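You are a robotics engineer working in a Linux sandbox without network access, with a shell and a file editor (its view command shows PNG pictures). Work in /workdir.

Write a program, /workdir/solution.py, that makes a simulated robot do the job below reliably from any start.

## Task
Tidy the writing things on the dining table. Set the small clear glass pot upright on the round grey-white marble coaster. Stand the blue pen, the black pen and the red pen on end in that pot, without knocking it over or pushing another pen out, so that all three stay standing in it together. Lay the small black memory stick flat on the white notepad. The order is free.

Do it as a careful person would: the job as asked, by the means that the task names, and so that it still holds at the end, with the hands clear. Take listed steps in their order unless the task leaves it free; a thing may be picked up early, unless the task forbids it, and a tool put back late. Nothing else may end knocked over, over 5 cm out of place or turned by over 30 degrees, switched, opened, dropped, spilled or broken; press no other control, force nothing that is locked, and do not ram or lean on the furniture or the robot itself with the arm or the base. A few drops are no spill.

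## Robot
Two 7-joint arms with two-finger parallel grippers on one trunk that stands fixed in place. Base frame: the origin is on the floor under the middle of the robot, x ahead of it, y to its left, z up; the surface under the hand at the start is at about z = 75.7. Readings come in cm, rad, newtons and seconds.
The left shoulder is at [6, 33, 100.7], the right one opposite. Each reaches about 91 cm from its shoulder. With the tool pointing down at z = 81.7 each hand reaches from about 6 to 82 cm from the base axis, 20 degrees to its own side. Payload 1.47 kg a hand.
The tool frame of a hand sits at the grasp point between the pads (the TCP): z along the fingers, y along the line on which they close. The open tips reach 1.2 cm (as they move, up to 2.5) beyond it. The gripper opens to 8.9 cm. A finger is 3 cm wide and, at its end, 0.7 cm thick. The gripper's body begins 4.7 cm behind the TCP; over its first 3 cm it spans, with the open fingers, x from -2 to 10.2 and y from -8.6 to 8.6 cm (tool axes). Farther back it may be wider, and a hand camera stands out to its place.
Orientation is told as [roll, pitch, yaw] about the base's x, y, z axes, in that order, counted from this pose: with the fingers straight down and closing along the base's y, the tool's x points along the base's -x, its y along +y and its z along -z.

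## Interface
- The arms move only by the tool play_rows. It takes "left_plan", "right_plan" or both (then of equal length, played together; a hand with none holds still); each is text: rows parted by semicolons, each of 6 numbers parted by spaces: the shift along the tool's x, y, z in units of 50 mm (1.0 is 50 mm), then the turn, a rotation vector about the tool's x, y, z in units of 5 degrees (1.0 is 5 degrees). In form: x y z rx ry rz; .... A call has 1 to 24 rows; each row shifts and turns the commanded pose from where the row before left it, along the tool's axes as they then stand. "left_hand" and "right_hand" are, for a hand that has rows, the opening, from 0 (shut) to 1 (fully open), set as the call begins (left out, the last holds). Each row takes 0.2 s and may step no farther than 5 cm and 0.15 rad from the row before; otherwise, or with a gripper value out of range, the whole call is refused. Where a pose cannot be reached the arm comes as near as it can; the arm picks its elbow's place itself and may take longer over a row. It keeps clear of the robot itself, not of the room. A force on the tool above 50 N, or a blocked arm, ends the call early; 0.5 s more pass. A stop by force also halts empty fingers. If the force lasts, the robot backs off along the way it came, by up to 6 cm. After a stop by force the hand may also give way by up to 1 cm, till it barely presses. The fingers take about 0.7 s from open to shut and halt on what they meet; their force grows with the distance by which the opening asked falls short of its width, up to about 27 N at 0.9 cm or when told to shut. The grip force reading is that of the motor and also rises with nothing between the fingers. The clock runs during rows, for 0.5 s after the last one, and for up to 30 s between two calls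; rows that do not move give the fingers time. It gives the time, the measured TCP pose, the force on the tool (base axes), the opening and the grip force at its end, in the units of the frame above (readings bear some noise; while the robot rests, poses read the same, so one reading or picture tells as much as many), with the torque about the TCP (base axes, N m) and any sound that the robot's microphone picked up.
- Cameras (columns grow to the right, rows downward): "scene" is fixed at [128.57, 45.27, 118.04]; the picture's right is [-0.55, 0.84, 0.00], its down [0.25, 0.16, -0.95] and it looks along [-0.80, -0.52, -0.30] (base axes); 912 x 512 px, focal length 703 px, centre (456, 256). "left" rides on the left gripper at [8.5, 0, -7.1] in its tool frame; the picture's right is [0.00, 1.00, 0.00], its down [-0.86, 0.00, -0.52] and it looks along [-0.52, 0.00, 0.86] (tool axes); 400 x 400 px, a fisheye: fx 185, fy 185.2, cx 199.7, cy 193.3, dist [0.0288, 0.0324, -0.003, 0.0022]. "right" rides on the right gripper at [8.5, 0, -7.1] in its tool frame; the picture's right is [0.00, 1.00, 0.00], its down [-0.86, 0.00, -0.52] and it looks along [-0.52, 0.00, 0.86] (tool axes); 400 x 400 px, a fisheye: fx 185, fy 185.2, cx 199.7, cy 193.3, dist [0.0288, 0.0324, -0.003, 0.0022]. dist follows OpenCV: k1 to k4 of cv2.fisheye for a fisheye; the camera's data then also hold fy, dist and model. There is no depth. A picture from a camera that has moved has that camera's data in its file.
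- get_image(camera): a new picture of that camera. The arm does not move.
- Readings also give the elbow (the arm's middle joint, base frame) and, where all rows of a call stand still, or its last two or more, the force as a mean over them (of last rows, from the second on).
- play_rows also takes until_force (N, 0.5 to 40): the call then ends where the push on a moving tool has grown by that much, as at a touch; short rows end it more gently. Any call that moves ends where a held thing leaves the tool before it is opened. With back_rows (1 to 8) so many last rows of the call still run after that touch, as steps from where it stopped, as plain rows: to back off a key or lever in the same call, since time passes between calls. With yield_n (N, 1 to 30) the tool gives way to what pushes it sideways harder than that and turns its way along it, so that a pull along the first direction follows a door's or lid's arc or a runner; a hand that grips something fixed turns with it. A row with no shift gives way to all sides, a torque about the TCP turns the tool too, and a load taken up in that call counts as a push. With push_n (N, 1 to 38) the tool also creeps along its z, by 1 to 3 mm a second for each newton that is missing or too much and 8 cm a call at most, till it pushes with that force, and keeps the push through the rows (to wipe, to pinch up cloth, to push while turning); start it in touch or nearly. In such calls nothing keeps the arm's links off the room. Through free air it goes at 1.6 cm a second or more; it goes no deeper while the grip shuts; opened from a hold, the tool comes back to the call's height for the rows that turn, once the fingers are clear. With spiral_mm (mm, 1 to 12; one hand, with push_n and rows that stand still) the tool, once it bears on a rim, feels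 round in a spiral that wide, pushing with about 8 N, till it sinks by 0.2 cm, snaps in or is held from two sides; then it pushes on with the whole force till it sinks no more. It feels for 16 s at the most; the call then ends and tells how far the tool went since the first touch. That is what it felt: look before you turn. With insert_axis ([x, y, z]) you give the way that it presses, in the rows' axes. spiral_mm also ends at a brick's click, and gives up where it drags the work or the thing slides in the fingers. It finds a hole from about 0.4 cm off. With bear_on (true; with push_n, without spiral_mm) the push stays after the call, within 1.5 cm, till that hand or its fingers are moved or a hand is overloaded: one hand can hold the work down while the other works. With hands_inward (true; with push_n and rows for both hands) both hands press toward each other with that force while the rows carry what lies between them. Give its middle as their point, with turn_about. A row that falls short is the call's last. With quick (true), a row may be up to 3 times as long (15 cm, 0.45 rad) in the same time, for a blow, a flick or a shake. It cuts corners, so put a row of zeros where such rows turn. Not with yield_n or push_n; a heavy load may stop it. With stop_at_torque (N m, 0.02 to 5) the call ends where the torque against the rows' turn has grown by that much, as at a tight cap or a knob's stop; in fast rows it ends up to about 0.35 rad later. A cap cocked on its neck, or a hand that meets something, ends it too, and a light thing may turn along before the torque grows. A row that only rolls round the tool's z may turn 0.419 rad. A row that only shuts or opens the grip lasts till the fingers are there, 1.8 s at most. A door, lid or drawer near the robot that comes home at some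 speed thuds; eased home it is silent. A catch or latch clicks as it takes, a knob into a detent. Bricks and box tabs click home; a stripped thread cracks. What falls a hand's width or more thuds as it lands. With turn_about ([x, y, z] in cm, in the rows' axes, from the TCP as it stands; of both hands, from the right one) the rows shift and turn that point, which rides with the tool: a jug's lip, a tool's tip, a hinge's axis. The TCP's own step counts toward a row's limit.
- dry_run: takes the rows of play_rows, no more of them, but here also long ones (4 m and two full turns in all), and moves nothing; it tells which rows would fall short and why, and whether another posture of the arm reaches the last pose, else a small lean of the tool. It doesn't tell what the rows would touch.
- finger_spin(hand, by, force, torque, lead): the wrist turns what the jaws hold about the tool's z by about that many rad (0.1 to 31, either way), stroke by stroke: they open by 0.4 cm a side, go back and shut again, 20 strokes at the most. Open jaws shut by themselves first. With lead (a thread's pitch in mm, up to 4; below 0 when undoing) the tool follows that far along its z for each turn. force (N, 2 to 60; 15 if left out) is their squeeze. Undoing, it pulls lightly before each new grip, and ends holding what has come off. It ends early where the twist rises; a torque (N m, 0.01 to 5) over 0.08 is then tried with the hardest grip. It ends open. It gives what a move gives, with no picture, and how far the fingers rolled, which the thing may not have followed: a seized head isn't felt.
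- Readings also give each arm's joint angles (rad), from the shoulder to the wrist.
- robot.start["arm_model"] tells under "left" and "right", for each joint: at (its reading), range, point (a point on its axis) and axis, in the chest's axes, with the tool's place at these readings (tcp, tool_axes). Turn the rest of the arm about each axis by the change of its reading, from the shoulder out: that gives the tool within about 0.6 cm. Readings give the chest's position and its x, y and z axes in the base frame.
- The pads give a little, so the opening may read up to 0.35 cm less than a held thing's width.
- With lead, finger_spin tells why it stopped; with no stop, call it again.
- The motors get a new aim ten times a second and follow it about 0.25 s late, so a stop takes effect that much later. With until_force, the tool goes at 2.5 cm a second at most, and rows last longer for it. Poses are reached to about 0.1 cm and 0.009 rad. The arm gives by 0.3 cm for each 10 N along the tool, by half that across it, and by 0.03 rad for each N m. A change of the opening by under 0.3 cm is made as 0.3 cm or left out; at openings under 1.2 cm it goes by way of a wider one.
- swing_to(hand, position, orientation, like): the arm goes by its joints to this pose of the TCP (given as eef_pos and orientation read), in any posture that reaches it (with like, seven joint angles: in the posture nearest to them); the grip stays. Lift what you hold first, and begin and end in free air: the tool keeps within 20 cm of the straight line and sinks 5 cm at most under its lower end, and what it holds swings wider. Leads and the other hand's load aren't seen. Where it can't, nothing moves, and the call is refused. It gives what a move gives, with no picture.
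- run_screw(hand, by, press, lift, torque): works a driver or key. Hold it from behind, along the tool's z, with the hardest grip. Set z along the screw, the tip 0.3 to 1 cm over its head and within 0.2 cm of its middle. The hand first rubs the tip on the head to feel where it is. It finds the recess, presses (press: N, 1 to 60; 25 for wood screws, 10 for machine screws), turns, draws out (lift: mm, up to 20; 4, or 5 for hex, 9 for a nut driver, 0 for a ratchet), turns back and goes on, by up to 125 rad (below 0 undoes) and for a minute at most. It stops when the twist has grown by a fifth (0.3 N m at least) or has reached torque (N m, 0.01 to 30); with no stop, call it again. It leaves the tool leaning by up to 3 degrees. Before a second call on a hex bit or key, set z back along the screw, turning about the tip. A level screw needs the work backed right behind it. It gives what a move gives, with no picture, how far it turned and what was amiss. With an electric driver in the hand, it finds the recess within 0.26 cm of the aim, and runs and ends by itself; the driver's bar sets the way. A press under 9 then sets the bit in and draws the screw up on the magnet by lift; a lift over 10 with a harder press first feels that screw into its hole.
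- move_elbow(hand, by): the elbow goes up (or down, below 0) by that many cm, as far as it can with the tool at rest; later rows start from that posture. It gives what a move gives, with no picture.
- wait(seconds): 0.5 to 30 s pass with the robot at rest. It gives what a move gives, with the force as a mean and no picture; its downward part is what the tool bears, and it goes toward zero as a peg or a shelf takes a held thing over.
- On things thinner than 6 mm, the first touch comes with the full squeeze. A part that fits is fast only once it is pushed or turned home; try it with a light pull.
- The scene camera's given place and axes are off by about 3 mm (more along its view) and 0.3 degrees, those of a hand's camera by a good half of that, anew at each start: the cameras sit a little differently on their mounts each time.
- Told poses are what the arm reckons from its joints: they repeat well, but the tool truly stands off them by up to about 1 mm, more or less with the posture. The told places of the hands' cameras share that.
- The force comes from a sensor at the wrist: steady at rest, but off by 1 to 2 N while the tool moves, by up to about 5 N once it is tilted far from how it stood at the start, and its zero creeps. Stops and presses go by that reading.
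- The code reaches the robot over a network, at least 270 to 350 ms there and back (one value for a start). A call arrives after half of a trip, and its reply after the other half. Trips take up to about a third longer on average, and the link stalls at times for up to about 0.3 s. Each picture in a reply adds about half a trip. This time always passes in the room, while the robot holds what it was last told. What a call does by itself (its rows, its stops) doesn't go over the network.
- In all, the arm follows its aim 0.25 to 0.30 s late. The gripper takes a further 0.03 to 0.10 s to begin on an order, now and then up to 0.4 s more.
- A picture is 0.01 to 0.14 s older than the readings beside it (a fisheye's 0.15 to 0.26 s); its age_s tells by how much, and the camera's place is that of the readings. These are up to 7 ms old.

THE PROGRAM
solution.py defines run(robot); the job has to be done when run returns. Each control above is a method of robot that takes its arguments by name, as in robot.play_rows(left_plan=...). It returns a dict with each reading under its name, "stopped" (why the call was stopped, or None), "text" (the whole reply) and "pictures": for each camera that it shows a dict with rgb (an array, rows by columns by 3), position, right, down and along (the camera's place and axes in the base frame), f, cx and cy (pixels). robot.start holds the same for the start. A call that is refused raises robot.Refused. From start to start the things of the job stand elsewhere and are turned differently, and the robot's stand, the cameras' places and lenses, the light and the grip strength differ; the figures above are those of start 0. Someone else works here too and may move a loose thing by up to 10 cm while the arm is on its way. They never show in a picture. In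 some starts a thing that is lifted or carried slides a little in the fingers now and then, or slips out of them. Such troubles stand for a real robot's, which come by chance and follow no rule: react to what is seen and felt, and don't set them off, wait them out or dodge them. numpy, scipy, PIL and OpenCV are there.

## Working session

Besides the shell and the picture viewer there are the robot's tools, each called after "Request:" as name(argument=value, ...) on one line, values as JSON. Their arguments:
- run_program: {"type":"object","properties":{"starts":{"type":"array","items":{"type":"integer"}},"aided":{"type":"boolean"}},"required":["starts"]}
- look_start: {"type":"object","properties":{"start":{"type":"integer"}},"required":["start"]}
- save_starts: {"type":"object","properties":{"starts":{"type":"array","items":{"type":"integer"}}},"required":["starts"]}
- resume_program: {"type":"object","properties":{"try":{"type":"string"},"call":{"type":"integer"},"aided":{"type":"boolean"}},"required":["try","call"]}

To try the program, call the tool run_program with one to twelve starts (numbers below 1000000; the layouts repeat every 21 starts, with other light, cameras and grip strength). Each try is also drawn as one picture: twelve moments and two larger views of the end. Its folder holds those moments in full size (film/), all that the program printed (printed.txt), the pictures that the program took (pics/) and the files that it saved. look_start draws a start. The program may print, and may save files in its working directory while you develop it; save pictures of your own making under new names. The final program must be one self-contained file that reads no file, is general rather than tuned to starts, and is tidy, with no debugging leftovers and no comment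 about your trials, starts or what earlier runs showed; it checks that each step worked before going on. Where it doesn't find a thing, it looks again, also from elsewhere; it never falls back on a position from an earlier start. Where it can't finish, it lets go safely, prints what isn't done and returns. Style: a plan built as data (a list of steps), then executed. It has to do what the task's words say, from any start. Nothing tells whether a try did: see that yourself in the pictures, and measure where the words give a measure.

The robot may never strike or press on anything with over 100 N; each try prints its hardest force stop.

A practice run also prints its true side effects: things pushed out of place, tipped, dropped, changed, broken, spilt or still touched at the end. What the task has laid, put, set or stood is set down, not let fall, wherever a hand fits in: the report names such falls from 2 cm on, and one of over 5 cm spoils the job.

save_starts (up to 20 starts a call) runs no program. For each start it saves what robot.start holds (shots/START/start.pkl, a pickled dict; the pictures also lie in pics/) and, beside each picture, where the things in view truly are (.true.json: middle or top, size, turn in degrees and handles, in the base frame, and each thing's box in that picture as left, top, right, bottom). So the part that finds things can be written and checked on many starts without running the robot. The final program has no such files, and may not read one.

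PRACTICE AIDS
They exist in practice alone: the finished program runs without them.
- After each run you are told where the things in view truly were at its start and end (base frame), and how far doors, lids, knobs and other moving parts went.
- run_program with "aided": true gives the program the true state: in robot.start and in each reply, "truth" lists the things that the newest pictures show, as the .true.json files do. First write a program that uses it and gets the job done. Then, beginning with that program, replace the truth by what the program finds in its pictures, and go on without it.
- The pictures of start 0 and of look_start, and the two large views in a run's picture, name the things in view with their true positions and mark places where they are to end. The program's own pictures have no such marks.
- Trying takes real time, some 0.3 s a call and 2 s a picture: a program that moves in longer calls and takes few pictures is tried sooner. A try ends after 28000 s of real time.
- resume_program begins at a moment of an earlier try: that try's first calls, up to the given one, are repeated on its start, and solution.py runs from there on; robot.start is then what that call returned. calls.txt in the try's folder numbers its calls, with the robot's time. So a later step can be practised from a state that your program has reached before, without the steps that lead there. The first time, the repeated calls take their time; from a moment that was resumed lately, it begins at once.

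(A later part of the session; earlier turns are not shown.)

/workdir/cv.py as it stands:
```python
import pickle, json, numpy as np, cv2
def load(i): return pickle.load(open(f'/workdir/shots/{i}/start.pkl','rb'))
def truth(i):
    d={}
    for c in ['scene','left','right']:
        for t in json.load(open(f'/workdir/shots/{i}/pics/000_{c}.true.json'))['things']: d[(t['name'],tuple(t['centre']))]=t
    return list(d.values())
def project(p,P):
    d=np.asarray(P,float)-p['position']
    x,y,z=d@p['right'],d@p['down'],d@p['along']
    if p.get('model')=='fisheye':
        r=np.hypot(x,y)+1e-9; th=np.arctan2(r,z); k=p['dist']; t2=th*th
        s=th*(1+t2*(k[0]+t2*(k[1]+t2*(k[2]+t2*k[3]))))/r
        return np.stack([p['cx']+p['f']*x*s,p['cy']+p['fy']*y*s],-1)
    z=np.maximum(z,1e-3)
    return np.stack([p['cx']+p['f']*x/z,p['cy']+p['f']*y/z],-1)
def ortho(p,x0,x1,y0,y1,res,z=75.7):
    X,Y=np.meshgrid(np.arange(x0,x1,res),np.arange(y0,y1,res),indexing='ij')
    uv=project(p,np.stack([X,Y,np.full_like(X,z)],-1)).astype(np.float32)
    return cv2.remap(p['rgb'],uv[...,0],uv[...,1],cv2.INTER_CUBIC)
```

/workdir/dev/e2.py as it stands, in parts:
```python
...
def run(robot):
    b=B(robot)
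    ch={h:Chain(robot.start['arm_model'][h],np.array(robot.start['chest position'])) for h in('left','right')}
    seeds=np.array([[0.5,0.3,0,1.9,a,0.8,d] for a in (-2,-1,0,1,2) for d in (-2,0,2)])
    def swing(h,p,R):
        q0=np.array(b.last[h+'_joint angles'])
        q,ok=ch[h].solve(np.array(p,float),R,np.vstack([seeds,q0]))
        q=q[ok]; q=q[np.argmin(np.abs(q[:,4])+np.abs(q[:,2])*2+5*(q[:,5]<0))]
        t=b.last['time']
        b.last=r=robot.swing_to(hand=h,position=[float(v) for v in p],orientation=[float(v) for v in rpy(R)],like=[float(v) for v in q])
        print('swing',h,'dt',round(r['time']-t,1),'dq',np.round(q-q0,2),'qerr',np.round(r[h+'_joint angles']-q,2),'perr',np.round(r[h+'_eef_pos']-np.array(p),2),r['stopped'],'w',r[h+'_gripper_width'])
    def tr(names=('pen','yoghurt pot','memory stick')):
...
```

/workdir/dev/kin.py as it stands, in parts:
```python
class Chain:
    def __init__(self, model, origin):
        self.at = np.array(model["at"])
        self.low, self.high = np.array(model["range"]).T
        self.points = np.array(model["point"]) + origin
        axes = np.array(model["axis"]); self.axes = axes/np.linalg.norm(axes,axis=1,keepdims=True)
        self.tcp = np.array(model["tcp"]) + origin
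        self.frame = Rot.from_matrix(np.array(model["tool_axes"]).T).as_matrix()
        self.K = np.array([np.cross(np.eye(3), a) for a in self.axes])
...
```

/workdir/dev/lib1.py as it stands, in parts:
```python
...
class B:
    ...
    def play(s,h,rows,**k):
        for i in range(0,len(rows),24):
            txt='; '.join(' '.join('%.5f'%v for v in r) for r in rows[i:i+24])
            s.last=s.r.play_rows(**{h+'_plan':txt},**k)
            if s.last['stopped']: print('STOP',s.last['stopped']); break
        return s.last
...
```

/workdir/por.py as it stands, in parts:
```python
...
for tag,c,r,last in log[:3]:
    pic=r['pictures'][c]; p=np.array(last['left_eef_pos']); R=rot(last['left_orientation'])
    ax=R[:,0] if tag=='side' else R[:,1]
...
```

View /workdir/v/por.jpg

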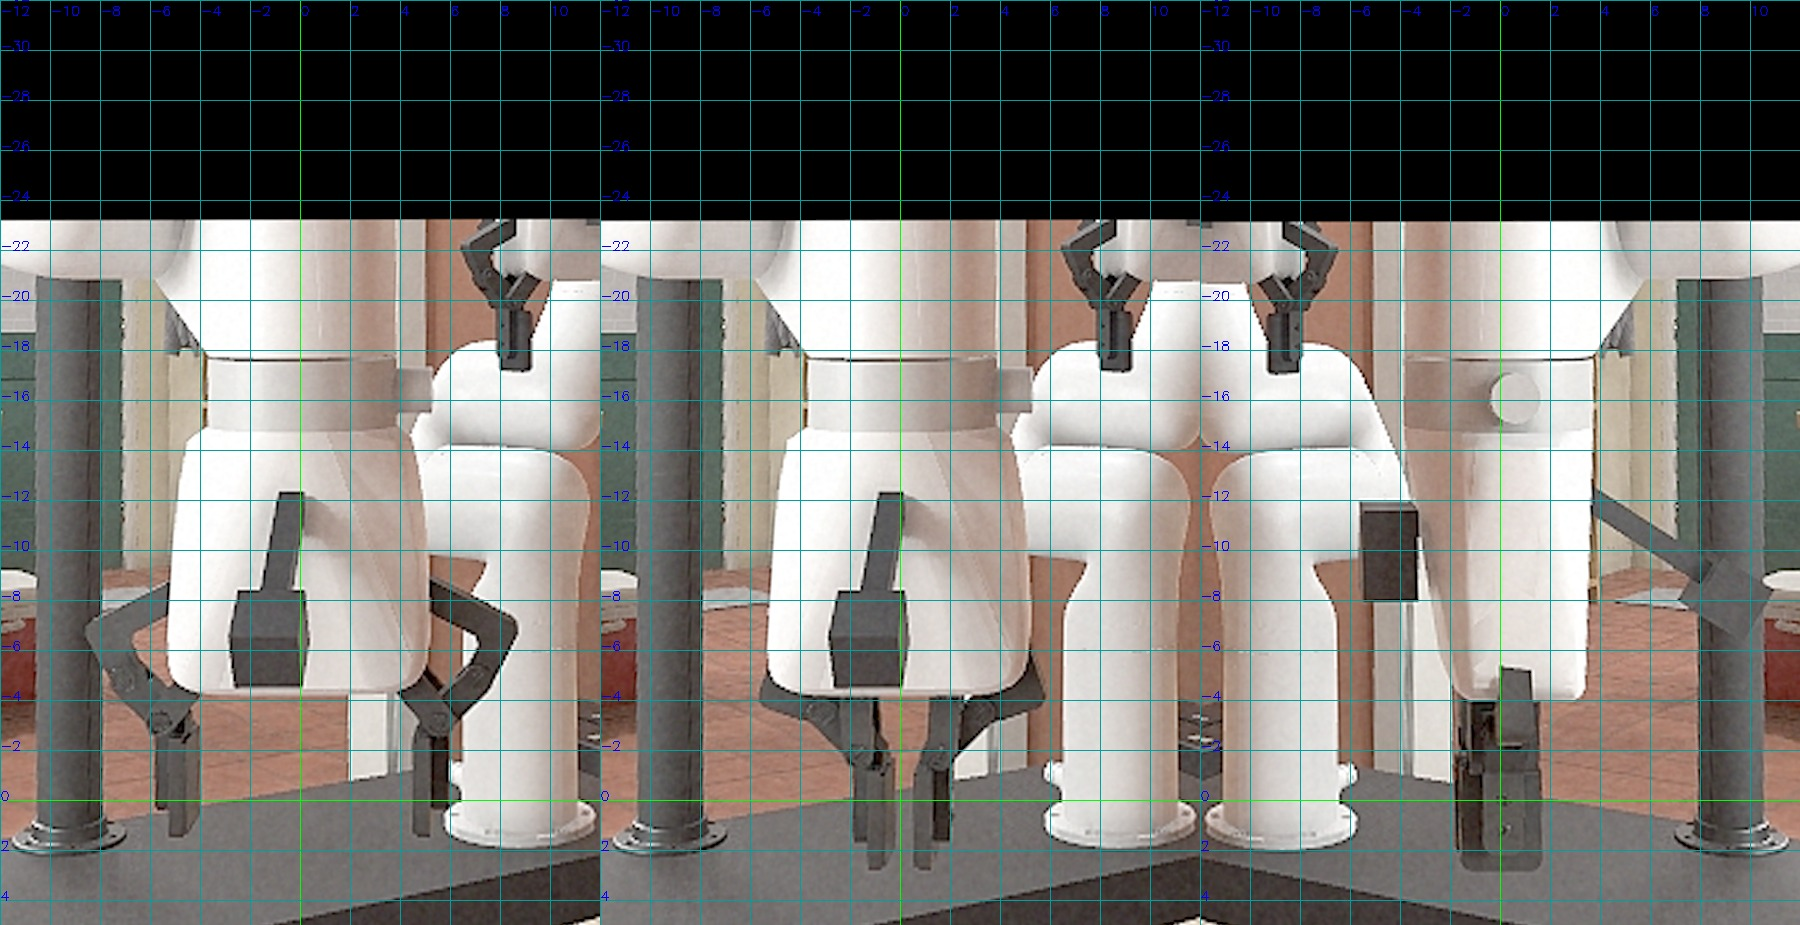

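```bash
cd /workdir; cat > col.py <<'E'
from cv import *
import collections
S=collections.defaultdict(list)
for i in range(40):
    s=load(i); T=truth(i)
    for c in ['left','right']:
        p=s['pictures'][c]; rgb=p['rgb'].astype(np.float32)
        yy,xx=np.mgrid[:400,:400]; r=np.hypot(xx-p['cx'],yy-p['cy']); g=rgb.mean(2)
        prof=[g[(r>k)&(r<=k+2)&(yy>330)].mean() for k in range(196,260,2)]
        edge=196+2*np.argmax(np.array(prof)<12)
        o=ortho(p,35,80,-25,35,0.5).reshape(-1,3).astype(float); l=o[:,1]
        w=np.median(o[l>np.percentile(l,65)],0)
        if i<12: print(i,c,p['f'],p['fy'],p['cx'],p['cy'],p['dist'],edge,w, (o.max(1)>250).mean().round(2))
        k=0
        for t in T:
            n=t['name']; ctr=np.array(t['centre'])
            if n=='pen': n=['blue','black','red'][k]; k+=1
            d=ctr-p['position']
            if np.hypot(*d[:2])>32: continue
            uv=project(p,ctr+[0,0,0.3])
            if uv[1]>225: continue
            v=cv2.getRectSubPix(rgb,(1,1),tuple(uv))[0,0]
            L=np.log((v+4)/(w+4)); S[n].append([L[1],L[0]-L[1],L[2]-L[1]])
for n,v in S.items():
    v=np.array(v); print(n,len(v)); print(np.percentile(v,[0,10,50,90,100],axis=0).T.round(2))
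E
python3 col.py
```

```text
0 left 185.0 185.2 199.7 193.3 [ 0.0288  0.0324 -0.003   0.0022] 228 [208. 190. 175.] 0.0
0 right 185.0 185.2 199.7 193.3 [ 0.0288  0.0324 -0.003   0.0022] 226 [198. 190. 181.] 0.0
1 left 185.0 185.2 199.7 193.3 [ 0.0288  0.0324 -0.003   0.0022] 226 [172. 161. 151.] 0.0
1 right 185.0 185.2 199.7 193.3 [ 0.0288  0.0324 -0.003   0.0022] 228 [205. 193. 183.] 0.0
2 left 185.0 185.2 199.7 193.3 [ 0.0288  0.0324 -0.003   0.0022] 226 [184. 159. 147.] 0.0
2 right 185.0 185.2 199.7 193.3 [ 0.0288  0.0324 -0.003   0.0022] 226 [193. 181. 179.] 0.0
3 left 185.0 185.2 199.7 193.3 [ 0.0288  0.0324 -0.003   0.0022] 228 [160. 162. 171.] 0.0
3 right 185.0 185.2 199.7 193.3 [ 0.0288  0.0324 -0.003   0.0022] 226 [163. 165. 170.] 0.0
4 left 185.0 185.2 199.7 193.3 [ 0.0288  0.0324 -0.003   0.0022] 226 [221. 202. 187.] 0.0
4 right 185.0 185.2 199.7 193.3 [ 0.0288  0.0324 -0.003   0.0022] 228 [238. 221. 204.] 0.03
5 left 185.0 185.2 199.7 193.3 [ 0.0288  0.0324 -0.003   0.0022] 226 [199. 196. 204.] 0.0
5 right 185.0 185.2 199.7 193.3 [ 0.0288  0.0324 -0.003   0.0022] 226 [228. 227. 237.] 0.04
6 left 185.0 185.2 199.7 193.3 [ 0.0288  0.0324 -0.003   0.0022] 228 [193. 179. 173.] 0.0
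6 right 185.0 185.2 199.7 193.3 [ 0.0288  0.0324 -0.003   0.0022] 228 [175. 163. 160.] 0.0
7 left 185.0 185.2 199.7 193.3 [ 0.0288  0.0324 -0.003   0.0022] 226 [199. 181. 164.] 0.0
7 right 185.0 185.2 199.7 193.3 [ 0.0288  0.0324 -0.003   0.0022] 226 [190. 174. 168.] 0.0
8 left 185.0 185.2 199.7 193.3 [ 0.0288  0.0324 -0.003   0.0022] 226 [149. 136. 130.] 0.0
8 right 185.0 185.2 199.7 193.3 [ 0.0288  0.0324 -0.003   0.0022] 226 [240. 225. 217.] 0.06
9 left 185.0 185.2 199.7 193.3 [ 0.0288  0.0324 -0.003   0.0022] 226 [208. 185. 183.] 0.0
9 right 185.0 185.2 199.7 193.3 [ 0.0288  0.0324 -0.003   0.0022] 226 [186. 176. 173.] 0.0
10 left 185.0 185.2 199.7 193.3 [ 0.0288  0.0324 -0.003   0.0022] 226 [193. 181. 174.] 0.0
10 right 185.0 185.2 199.7 193.3 [ 0.0288  0.0324 -0.003   0.0022] 226 [207. 192. 182.] 0.0
11 left 185.0 185.2 199.7 193.3 [ 0.0288  0.0324 -0.003   0.0022] 226 [193. 186. 186.] 0.0
11 right 185.0 185.2 199.7 193.3 [ 0.0288  0.0324 -0.003   0.0022] 226 [208. 203. 201.] 0.0
yoghurt pot 30
[[-1.3  -0.98 -0.69 -0.16 -0.09]
 [ 0.    0.04  0.28  0.38  0.48]
 [-0.14 -0.1  -0.01  0.07  0.08]]
black 46
[[-1.7  -1.53 -1.13 -0.65 -0.41]
 [-0.06 -0.05  0.01  0.15  0.42]
 [-0.06 -0.02  0.03  0.07  0.11]]
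red 64
[[-1.6  -1.15 -0.96 -0.75 -0.51]
 [ 0.29  0.62  0.85  0.98  1.06]
 [-0.19 -0.1  -0.05 -0.02 -0.  ]]
marble coaster 34
[[-0.1  -0.08 -0.04 -0.    0.01]
 [-0.03 -0.03 -0.02 -0.01  0.01]
 [-0.03 -0.01 -0.    0.01  0.03]]
blue 29
[[-0.95 -0.71 -0.59 -0.34 -0.23]
 [-0.6  -0.53 -0.43 -0.33 -0.11]
 [ 0.25  0.29  0.32  0.36  0.37]]
notepad 5
[[-0.02 -0.02  0.    0.02  0.03]
 [-0.03 -0.03 -0.02 -0.01 -0.01]
 [ 0.02  0.03  0.03  0.04  0.04]]
```

```bash
mkdir -p /workdir/parts; cd /workdir/parts; cat > 1_head.py <<'E'
"""Tidy the writing things: stick on the notepad, pot on the coaster, three pens in the pot.

Lengths are in cm and in the base frame, headings and tilts in degrees, joint angles in radians.
The file has four parts: what the things are, how they are seen, how the arms move, and the job.
"""
import math
from dataclasses import dataclass, replace

import cv2
import numpy as np
from scipy.spatial.transform import Rotation

TABLE = 75.7
UP = np.array([0.0, 0.0, 1.0])
PENS = ("blue pen", "black pen", "red pen")

PEN_LENGTH, PEN_RADIUS, PEN_CONE = 12.0, 0.55, 1.7
POT_RADIUS, POT_INSIDE, POT_HEIGHT, POT_FLOOR = 2.9, 2.7, 6.8, 0.7
COASTER_RADIUS, COASTER_HEIGHT = 5.8, 1.2
STICK_LENGTH, STICK_WIDTH, STICK_HEIGHT, STICK_PLUG = 5.5, 2.0, 1.0, 1.2
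PAD_LENGTH, PAD_WIDTH, PAD_HEIGHT = 21.0, 15.0, 0.8

# Upright prisms that cover each thing: half length, half width, rounding all round, height.
SHAPES = {
    "stick": [(STICK_LENGTH / 2, STICK_WIDTH / 2, 0.0, STICK_HEIGHT)],
    "notepad": [(PAD_LENGTH / 2, PAD_WIDTH / 2, 0.0, PAD_HEIGHT)],
    "coaster": [(0.0, 0.0, COASTER_RADIUS, COASTER_HEIGHT)],
    "pot": [(0.0, 0.0, POT_RADIUS, POT_HEIGHT)],
    "bowl": [(0.0, 0.0, 14.5, 12.0), (0.0, 0.0, 13.0, 38.0)],  # the bowl and its tall hook
    **{pen: [(PEN_LENGTH / 2 - PEN_RADIUS, 0.0, PEN_RADIUS, 2 * PEN_RADIUS)] for pen in PENS},
}


class Trouble(Exception):
    """A step did not go as planned and has to be begun anew."""


def bearing(heading):
    """The level unit vector (or vectors) of a heading."""
    angle = np.radians(heading)
    return np.stack([np.cos(angle), np.sin(angle), np.zeros_like(angle)], -1)


def heading_of(vector):
    return math.degrees(math.atan2(vector[1], vector[0]))


def wrapped(angle, period=360.0):
    return (angle + period / 2) % period - period / 2


def level_distance(a, b):
    return np.linalg.norm((np.asarray(a) - np.asarray(b))[..., :2], axis=-1)


@dataclass
class Place:
    """Where a thing rests: the middle of its underside and the heading of its long side."""
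    foot: np.ndarray
    heading: float = 0.0

    def point(self, ahead=0.0, left=0.0, up=0.0):
        return self.foot + ahead * bearing(self.heading) + left * bearing(self.heading + 90) + up * UP

    def local(self, point):
        offset = point - self.foot
        return offset @ bearing(self.heading), offset @ bearing(self.heading + 90)


@dataclass
class Rod:
    """A pen that does not lie on the table: its lower end and the direction to its other end."""
    end: np.ndarray
    axis: np.ndarray
    tip_down: bool = True

    def spheres(self, count=23):
        along = np.linspace(PEN_RADIUS, PEN_LENGTH - PEN_RADIUS, count)[:, None]
        return np.column_stack([self.end + along * self.axis, np.full(count, PEN_RADIUS)])


def covers(name, place, point, margin=0.0):
    """Whether a point lies over the named thing, at least the margin inside its outline."""
    half_length, half_width, rounding, _ = SHAPES[name][0]
    beyond = np.abs(place.local(point)) - (half_length, half_width)
    return np.linalg.norm(np.maximum(beyond, 0)) + min(beyond.max(), 0) - rounding <= -margin


def finger_reach(width):
    """How far the fingertips stand out beyond the TCP at this opening."""
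    return float(np.interp(width, [0.0, 1.1, 2.2, 3.6, 5.3, 7.1, 8.9], [2.4, 2.47, 2.48, 2.39, 2.19, 1.79, 1.19]))

E
cat > 3_motion.py <<'E'

# ---------------------------------------------------------------- moving

FULL_OPENING = 8.9
FINGER_HALF_WIDTH = 1.5
TOOL_DOWN = np.diag([-1.0, 1.0, -1.0])
PLATE_SPHERES = 8
POSTURE_SEEDS = np.array([[0.4, 0.4, 0.0, 1.9, roll, bend, spin]
                          for roll, bend in ((-1.8, 0.8), (0.0, 0.8), (1.8, 0.8), (0.0, -0.6))
                          for spin in (-1.8, 1.8)])


def tool_frame(heading, tilt):
    """Tool axes with the camera's side toward a heading and the fingers tilted that way from straight down."""
    ahead, angle = bearing(float(heading)), math.radians(tilt)
    x = math.cos(angle) * ahead + math.sin(angle) * UP
    z = math.sin(angle) * ahead - math.cos(angle) * UP
    return np.column_stack([x, np.cross(z, x), z])


def hand_spheres(width):
    """Spheres (x, y, z, radius in tool axes) that cover the hand; the thin finger plates come first."""
    tip, half, sides = finger_reach(width), width / 2, (-1, 1)
    plates = [(x, s * (half + 0.35), tip - 0.35, 0.35) for x in (-1.15, -0.4, 0.4, 1.15) for s in sides]
    shanks = [(x, s * (half + 0.7), tip - z, 0.75) for x in (-0.8, 0.8) for z in (1.7, 2.9, 4.1) for s in sides]
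    links = [(0, s * y, tip - z, 1.8) for y, z in ((half + 2, 5.2), (4.1 + 0.35 * width, 7.6)) for s in sides]
    body = [(0.8, y, z, 3.3) for y in (-2.6, 0, 2.6) for z in (-7.2, -10.5)] + [(-4.2, 0, -10, 3.0)]
    wrist = [(0, 0, z, 5.5) for z in (-14, -18, -22, -26)]
    camera = [(9, 0, -7.8, 2.7), (6, 0, -10.3, 1.7)]
    return np.array(plates + shanks + links + body + wrist + camera)


def placed(spheres, position, frame):
    """Spheres given in tool axes, at one or many tool poses."""
    centres = np.asarray(position)[..., None, :] + spheres[:, :3] @ np.swapaxes(frame, -1, -2)
    return np.concatenate([centres, np.broadcast_to(spheres[:, 3:], centres.shape[:-1] + (1,))], -1)


def sphere_gaps(spheres, others):
    """For each sphere, the distance to the nearest of the other spheres."""
    a, b = spheres[..., :3], others[:, :3]
    squares = (a * a).sum(-1)[..., None] - 2 * a @ b.T + (b * b).sum(-1)
    return (np.sqrt(np.maximum(squares, 0)) - others[:, 3]).min(-1) - spheres[..., 3]


class Obstacles:
    """What a hand has to keep off: things on the table as prisms, anything else as spheres."""

    def __init__(self, places, spheres):
        self.prisms = [(place, shape) for name, place in places.items() for shape in SHAPES[name]]
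        self.spheres = spheres

    def gaps(self, spheres):
        """For each sphere, the distance to the nearest obstacle (the table itself apart)."""
        gaps = sphere_gaps(spheres, self.spheres)
        for place, (half_length, half_width, rounding, height) in self.prisms:
            ahead, left = place.local(spheres[..., :3])
            ahead, left = np.abs(ahead) - half_length, np.abs(left) - half_width
            aside = np.hypot(np.maximum(ahead, 0), np.maximum(left, 0)) - rounding
            above = spheres[..., 2] - place.foot[2] - height
            gaps = np.minimum(gaps, np.hypot(np.maximum(aside, 0), np.maximum(above, 0)) - spheres[..., 3])
        return gaps


class Chain:
    """The kinematics of one arm, for many postures at once."""

    def __init__(self, model, chest):
        self.rest = np.array(model["at"])
        self.low, self.high = np.array(model["range"]).T
        self.points = np.array(model["point"]) + chest
        self.axes = np.array(model["axis"]) / np.linalg.norm(model["axis"], axis=1, keepdims=True)
        self.cross = np.array([np.cross(np.eye(3), axis) for axis in self.axes])
        self.tcp = np.array(model["tcp"]) + chest
        self.frame = Rotation.from_matrix(np.array(model["tool_axes"]).T).as_matrix()

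    def forward(self, joints):
        """TCP, tool axes, and a point and the axis of each joint."""
        angles = (np.atleast_2d(joints) - self.rest)[..., None, None]
        turns = np.eye(3) + np.sin(angles) * self.cross + (1 - np.cos(angles)) * (self.cross @ self.cross)
        turn, shift = np.broadcast_to(np.eye(3), (len(turns), 3, 3)), np.zeros((len(turns), 3))
        points, axes = [], []
        for joint in range(7):
            points.append(turn @ self.points[joint] + shift)
            axes.append(turn @ self.axes[joint])
            turn = turn @ turns[:, joint]
            shift = points[-1] - turn @ self.points[joint]
        return turn @ self.tcp + shift, turn @ self.frame, np.stack(points, 1), np.stack(axes, 1)

    def solve(self, positions, frames, seeds, rounds):
        """Postures near the seeds that reach the poses with the elbow up, and which of them do."""
        joints = np.array(seeds, float)
        for left in range(rounds, 0, -1):
            tcp, frame, points, axes = self.forward(joints)
            turn = Rotation.from_matrix(frames @ frame.transpose(0, 2, 1)).as_rotvec()
            error = np.concatenate([(positions - tcp) / 30, turn], 1)
            effect = np.concatenate([np.cross(axes, tcp[:, None] - points) / 30, axes], 2)
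            wish = np.zeros_like(joints)
            if left > 6:
                wish = 0.5 * (np.clip(joints, self.low + 0.3, self.high - 0.3) - joints)
                wish[:, 2] -= 0.2 * joints[:, 2]
            missing = error - np.einsum("nj,njk->nk", wish, effect)
            damped = effect.transpose(0, 2, 1) @ effect + 5e-4 * np.eye(6)
            step = wish + (effect @ np.linalg.solve(damped, missing[..., None]))[..., 0]
            step /= np.maximum(np.abs(step).max(1, keepdims=True) / 0.4, 1)
            joints = np.clip(joints + step, self.low + 0.1, self.high - 0.1)
        return joints, np.linalg.norm(error, axis=1) < 0.004

    def spheres(self, joints, hand):
        """Spheres that cover the hand, the wrist joint and the forearm."""
        tcp, frame, points, _ = self.forward(joints)
        share = np.linspace(0, 1, 6)[:, None]
        forearm = points[:, 5, None] + share * (points[:, 3] - points[:, 5])[:, None]
        forearm = np.concatenate([forearm, np.full(forearm.shape[:2] + (1,), 7.0)], -1)
        return np.concatenate([placed(hand, tcp, frame), forearm], 1)

    def strain(self, joints):
        """A cost for postures near a joint's end, a straight wrist, or a stretched or folded elbow."""
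        room = np.minimum(joints - self.low, self.high - joints).min(1)
        wrist, elbow = np.abs(joints[:, 5]), joints[:, 3]
        shortfalls = [0.35 - room, 0.35 - wrist, 0.55 - elbow, elbow - 2.6, 0.3 * (np.abs(joints[:, 2]) - 0.3)]
        return 3 * np.maximum(shortfalls, 0).sum(0)


@dataclass
class Way:
    """One way to do something: fixed tool axes and the points that the TCP passes in straight lines."""
    frame: np.ndarray
    points: list
    cost: float = 0.0
    width: float = FULL_OPENING
    detail: object = None
    arm: object = None
    joints: np.ndarray = None


class Arm:
    """One arm with its hand and camera."""

    def __init__(self, rig, side):
        self.rig, self.side = rig, side
        self.outward = 1 if side == "left" else -1
        self.chain = Chain(rig.reading["arm_model"][side], np.array(rig.reading["chest position"]))
        self.load = np.zeros((0, 4))  # spheres over what it holds, in tool axes

    def read(self, name):
        return np.array(self.rig.reading[f"{self.side}_{name}"], float)

    @property
    def position(self):
        return self.read("eef_pos")

    @property
    def frame(self):
        return Rotation.from_euler("xyz", self.read("orientation")).as_matrix() @ TOOL_DOWN

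    @property
    def joints(self):
        return self.read("joint angles")

    @property
    def width(self):
        return float(self.read("gripper_width"))

    def look(self):
        picture = self.rig.robot.get_image(camera=self.side)["pictures"][self.side]
        return View(picture, self.position, self.frame, self.width)

    def play(self, rows, opening=None, **options):
        """Play rows of shifts (cm) and turns (rad) in tool axes; tell whether they ran to their end."""
        if opening is not None:
            options[f"{self.side}_hand"] = min(opening / FULL_OPENING, 1.0)
        rows = np.array(rows) / ([5.0] * 3 + [math.radians(5)] * 3)
        for first in range(0, len(rows), 24):
            text = "; ".join(" ".join(f"{value:.4f}" for value in row) for row in rows[first:first + 24])
            if self.rig.call("play_rows", **{f"{self.side}_plan": text}, **options)["stopped"]:
                return False
        return True

    def slide(self, *points, frame=None, step=2.5, **options):
        """Move the TCP in straight lines through the points; tell whether it got to the last one."""
        here, axes, rows = self.position, self.frame, []
        for point in points:
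            turn = np.zeros(3) if frame is None else Rotation.from_matrix(axes.T @ frame).as_rotvec()
            count = math.ceil(max(np.linalg.norm(point - here) / step, np.linalg.norm(turn) / 0.1, 1))
            for _ in range(count):
                rows.append([*axes.T @ (point - here) / count, *turn / count])
                axes = axes @ Rotation.from_rotvec(turn / count).as_matrix()
            here = point
        return self.play(rows, **options) and np.linalg.norm(self.position - here) < 0.6

    def feel(self, point, frame=None, force=2.5):
        """Move slowly toward a point, and stop at a touch."""
        return self.slide(point, frame=frame, step=0.5, until_force=force)

    def grip(self, opening):
        self.play([np.zeros(6)], opening=opening)

    def swing(self, joints):
        """Go by the joints to a posture, in halves where the tool would stray far from the straight line."""
        path = self.chain.forward(np.linspace(self.joints, joints, 13))[0]
        stray = np.linalg.norm(path - np.linspace(path[0], path[-1], 13), axis=1).max()
        if stray > 15 or path[:, 2].min() < min(path[0, 2], path[-1, 2]) - 3.5:
            self.swing((self.joints + joints) / 2)
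            self.swing(joints)
            return
        tcp, frame, _, _ = self.chain.forward(joints)
        orientation = Rotation.from_matrix(frame[0] @ TOOL_DOWN).as_euler("xyz")
        self.rig.call("swing_to", hand=self.side, position=tcp[0].tolist(), orientation=orientation.tolist(),
                      like=joints.tolist())
        if np.linalg.norm(self.position - tcp[0]) > 1.5:
            raise Trouble(f"the {self.side} arm was stopped on its way")

    def clearance(self, joints, width, obstacles):
        """For each posture, the least gap between the arm with its load and the obstacles or the table."""
        spheres = self.chain.spheres(joints, np.vstack([hand_spheres(width), self.load]))
        return np.minimum(obstacles.gaps(spheres), spheres[..., 2] - spheres[..., 3] - TABLE).min(1)

    def route(self, goal, obstacles):
        """Postures that lead clear of the obstacles to the goal, raising the arm where needed; or None."""
        start = self.joints
        margin = min(3.0, 0.8 * self.clearance([start, goal], self.width, obstacles).min())
        routes = [[goal]]
        for angle in (0.15, 0.3, 0.5):
            lift = np.array([0, -angle, 0, 0, 0, 0, 0])
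            routes += [[(start + goal) / 2 + lift, goal], [start + lift, goal], [goal + lift, goal],
                       [start + lift, goal + lift, goal]]
        for route in routes:
            legs = [np.linspace(a, b, 3 + int(np.abs(b - a).max() / 0.05)) for a, b in zip([start] + route, route)]
            if self.clearance(np.vstack(legs), self.width, obstacles).min() >= min(margin, 3.0) - 0.05:
                return route
        return None

    def rate(self, ways, obstacles, from_here=False):
        """The ways that this arm can follow clear of the obstacles, each with its first posture and full cost."""
        if not ways:
            return []
        seeds = self.joints[None] if from_here else np.vstack([POSTURE_SEEDS, self.joints])
        owner = np.repeat(np.arange(len(ways)), len(seeds))
        frames, points = np.array([way.frame for way in ways]), np.array([way.points for way in ways])
        first, good = self.chain.solve(points[owner, 0], frames[owner], np.tile(seeds, (len(ways), 1)),
                                       6 if from_here else 36)
        owner, first = owner[good], first[good]
        joints, strain = first, self.chain.strain(first)
        for leg in range(1, points.shape[1]):
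            count = math.ceil(np.linalg.norm(points[:, leg] - points[:, leg - 1], axis=1).max() / 5 + 0.01)
            for share in np.arange(1, count + 1) / count:
                if not len(owner):
                    return []
                aims = (1 - share) * points[owner, leg - 1] + share * points[owner, leg]
                after, good = self.chain.solve(aims, frames[owner], joints, 6)
                good &= np.abs(after - joints).max(1) < 0.6
                strain = np.maximum(strain, self.chain.strain(after))
                forearm = self.chain.spheres(after, np.zeros((0, 4)))
                good &= np.minimum(obstacles.gaps(forearm), forearm[..., 2] - forearm[..., 3] - TABLE).min(1) > 0.5
                owner, first, joints, strain = owner[good], first[good], after[good], strain[good]
        costs = strain + 0.08 * np.abs(first - self.joints).sum(1)
        best = {index: row for row in np.argsort(-costs) for index in [owner[row]]}
        return [replace(ways[index], cost=ways[index].cost + costs[row], arm=self, joints=first[row])
                for index, row in best.items()]


class Rig:
    """The robot: its latest readings and its two arms."""

    def __init__(self, robot):
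        self.robot, self.reading = robot, robot.start
        self.arms = [Arm(self, "left"), Arm(self, "right")]

    def call(self, control, **arguments):
        try:
            self.reading = getattr(self.robot, control)(**arguments)
        except self.robot.Refused as refusal:
            raise Trouble(f"the robot refused {control}: {refusal}") from refusal
        return self.reading

    def other(self, arm):
        return self.arms[arm is self.arms[0]]

    def spheres_to_avoid(self, arm):
        """The other arm, both arms' columns and the mast between them."""
        other = self.other(arm)
        columns = [(*each.chain.points[0, :2], z, 6.5) for each in self.arms for z in range(74, 102, 5)]
        mast = [(0, 0, z, 4.0) for z in range(74, 140, 5)]
        return np.vstack([other.chain.spheres(other.joints, hand_spheres(other.width))[0] + [0, 0, 0, 2], columns, mast])

E
```

```text
(no output)
```

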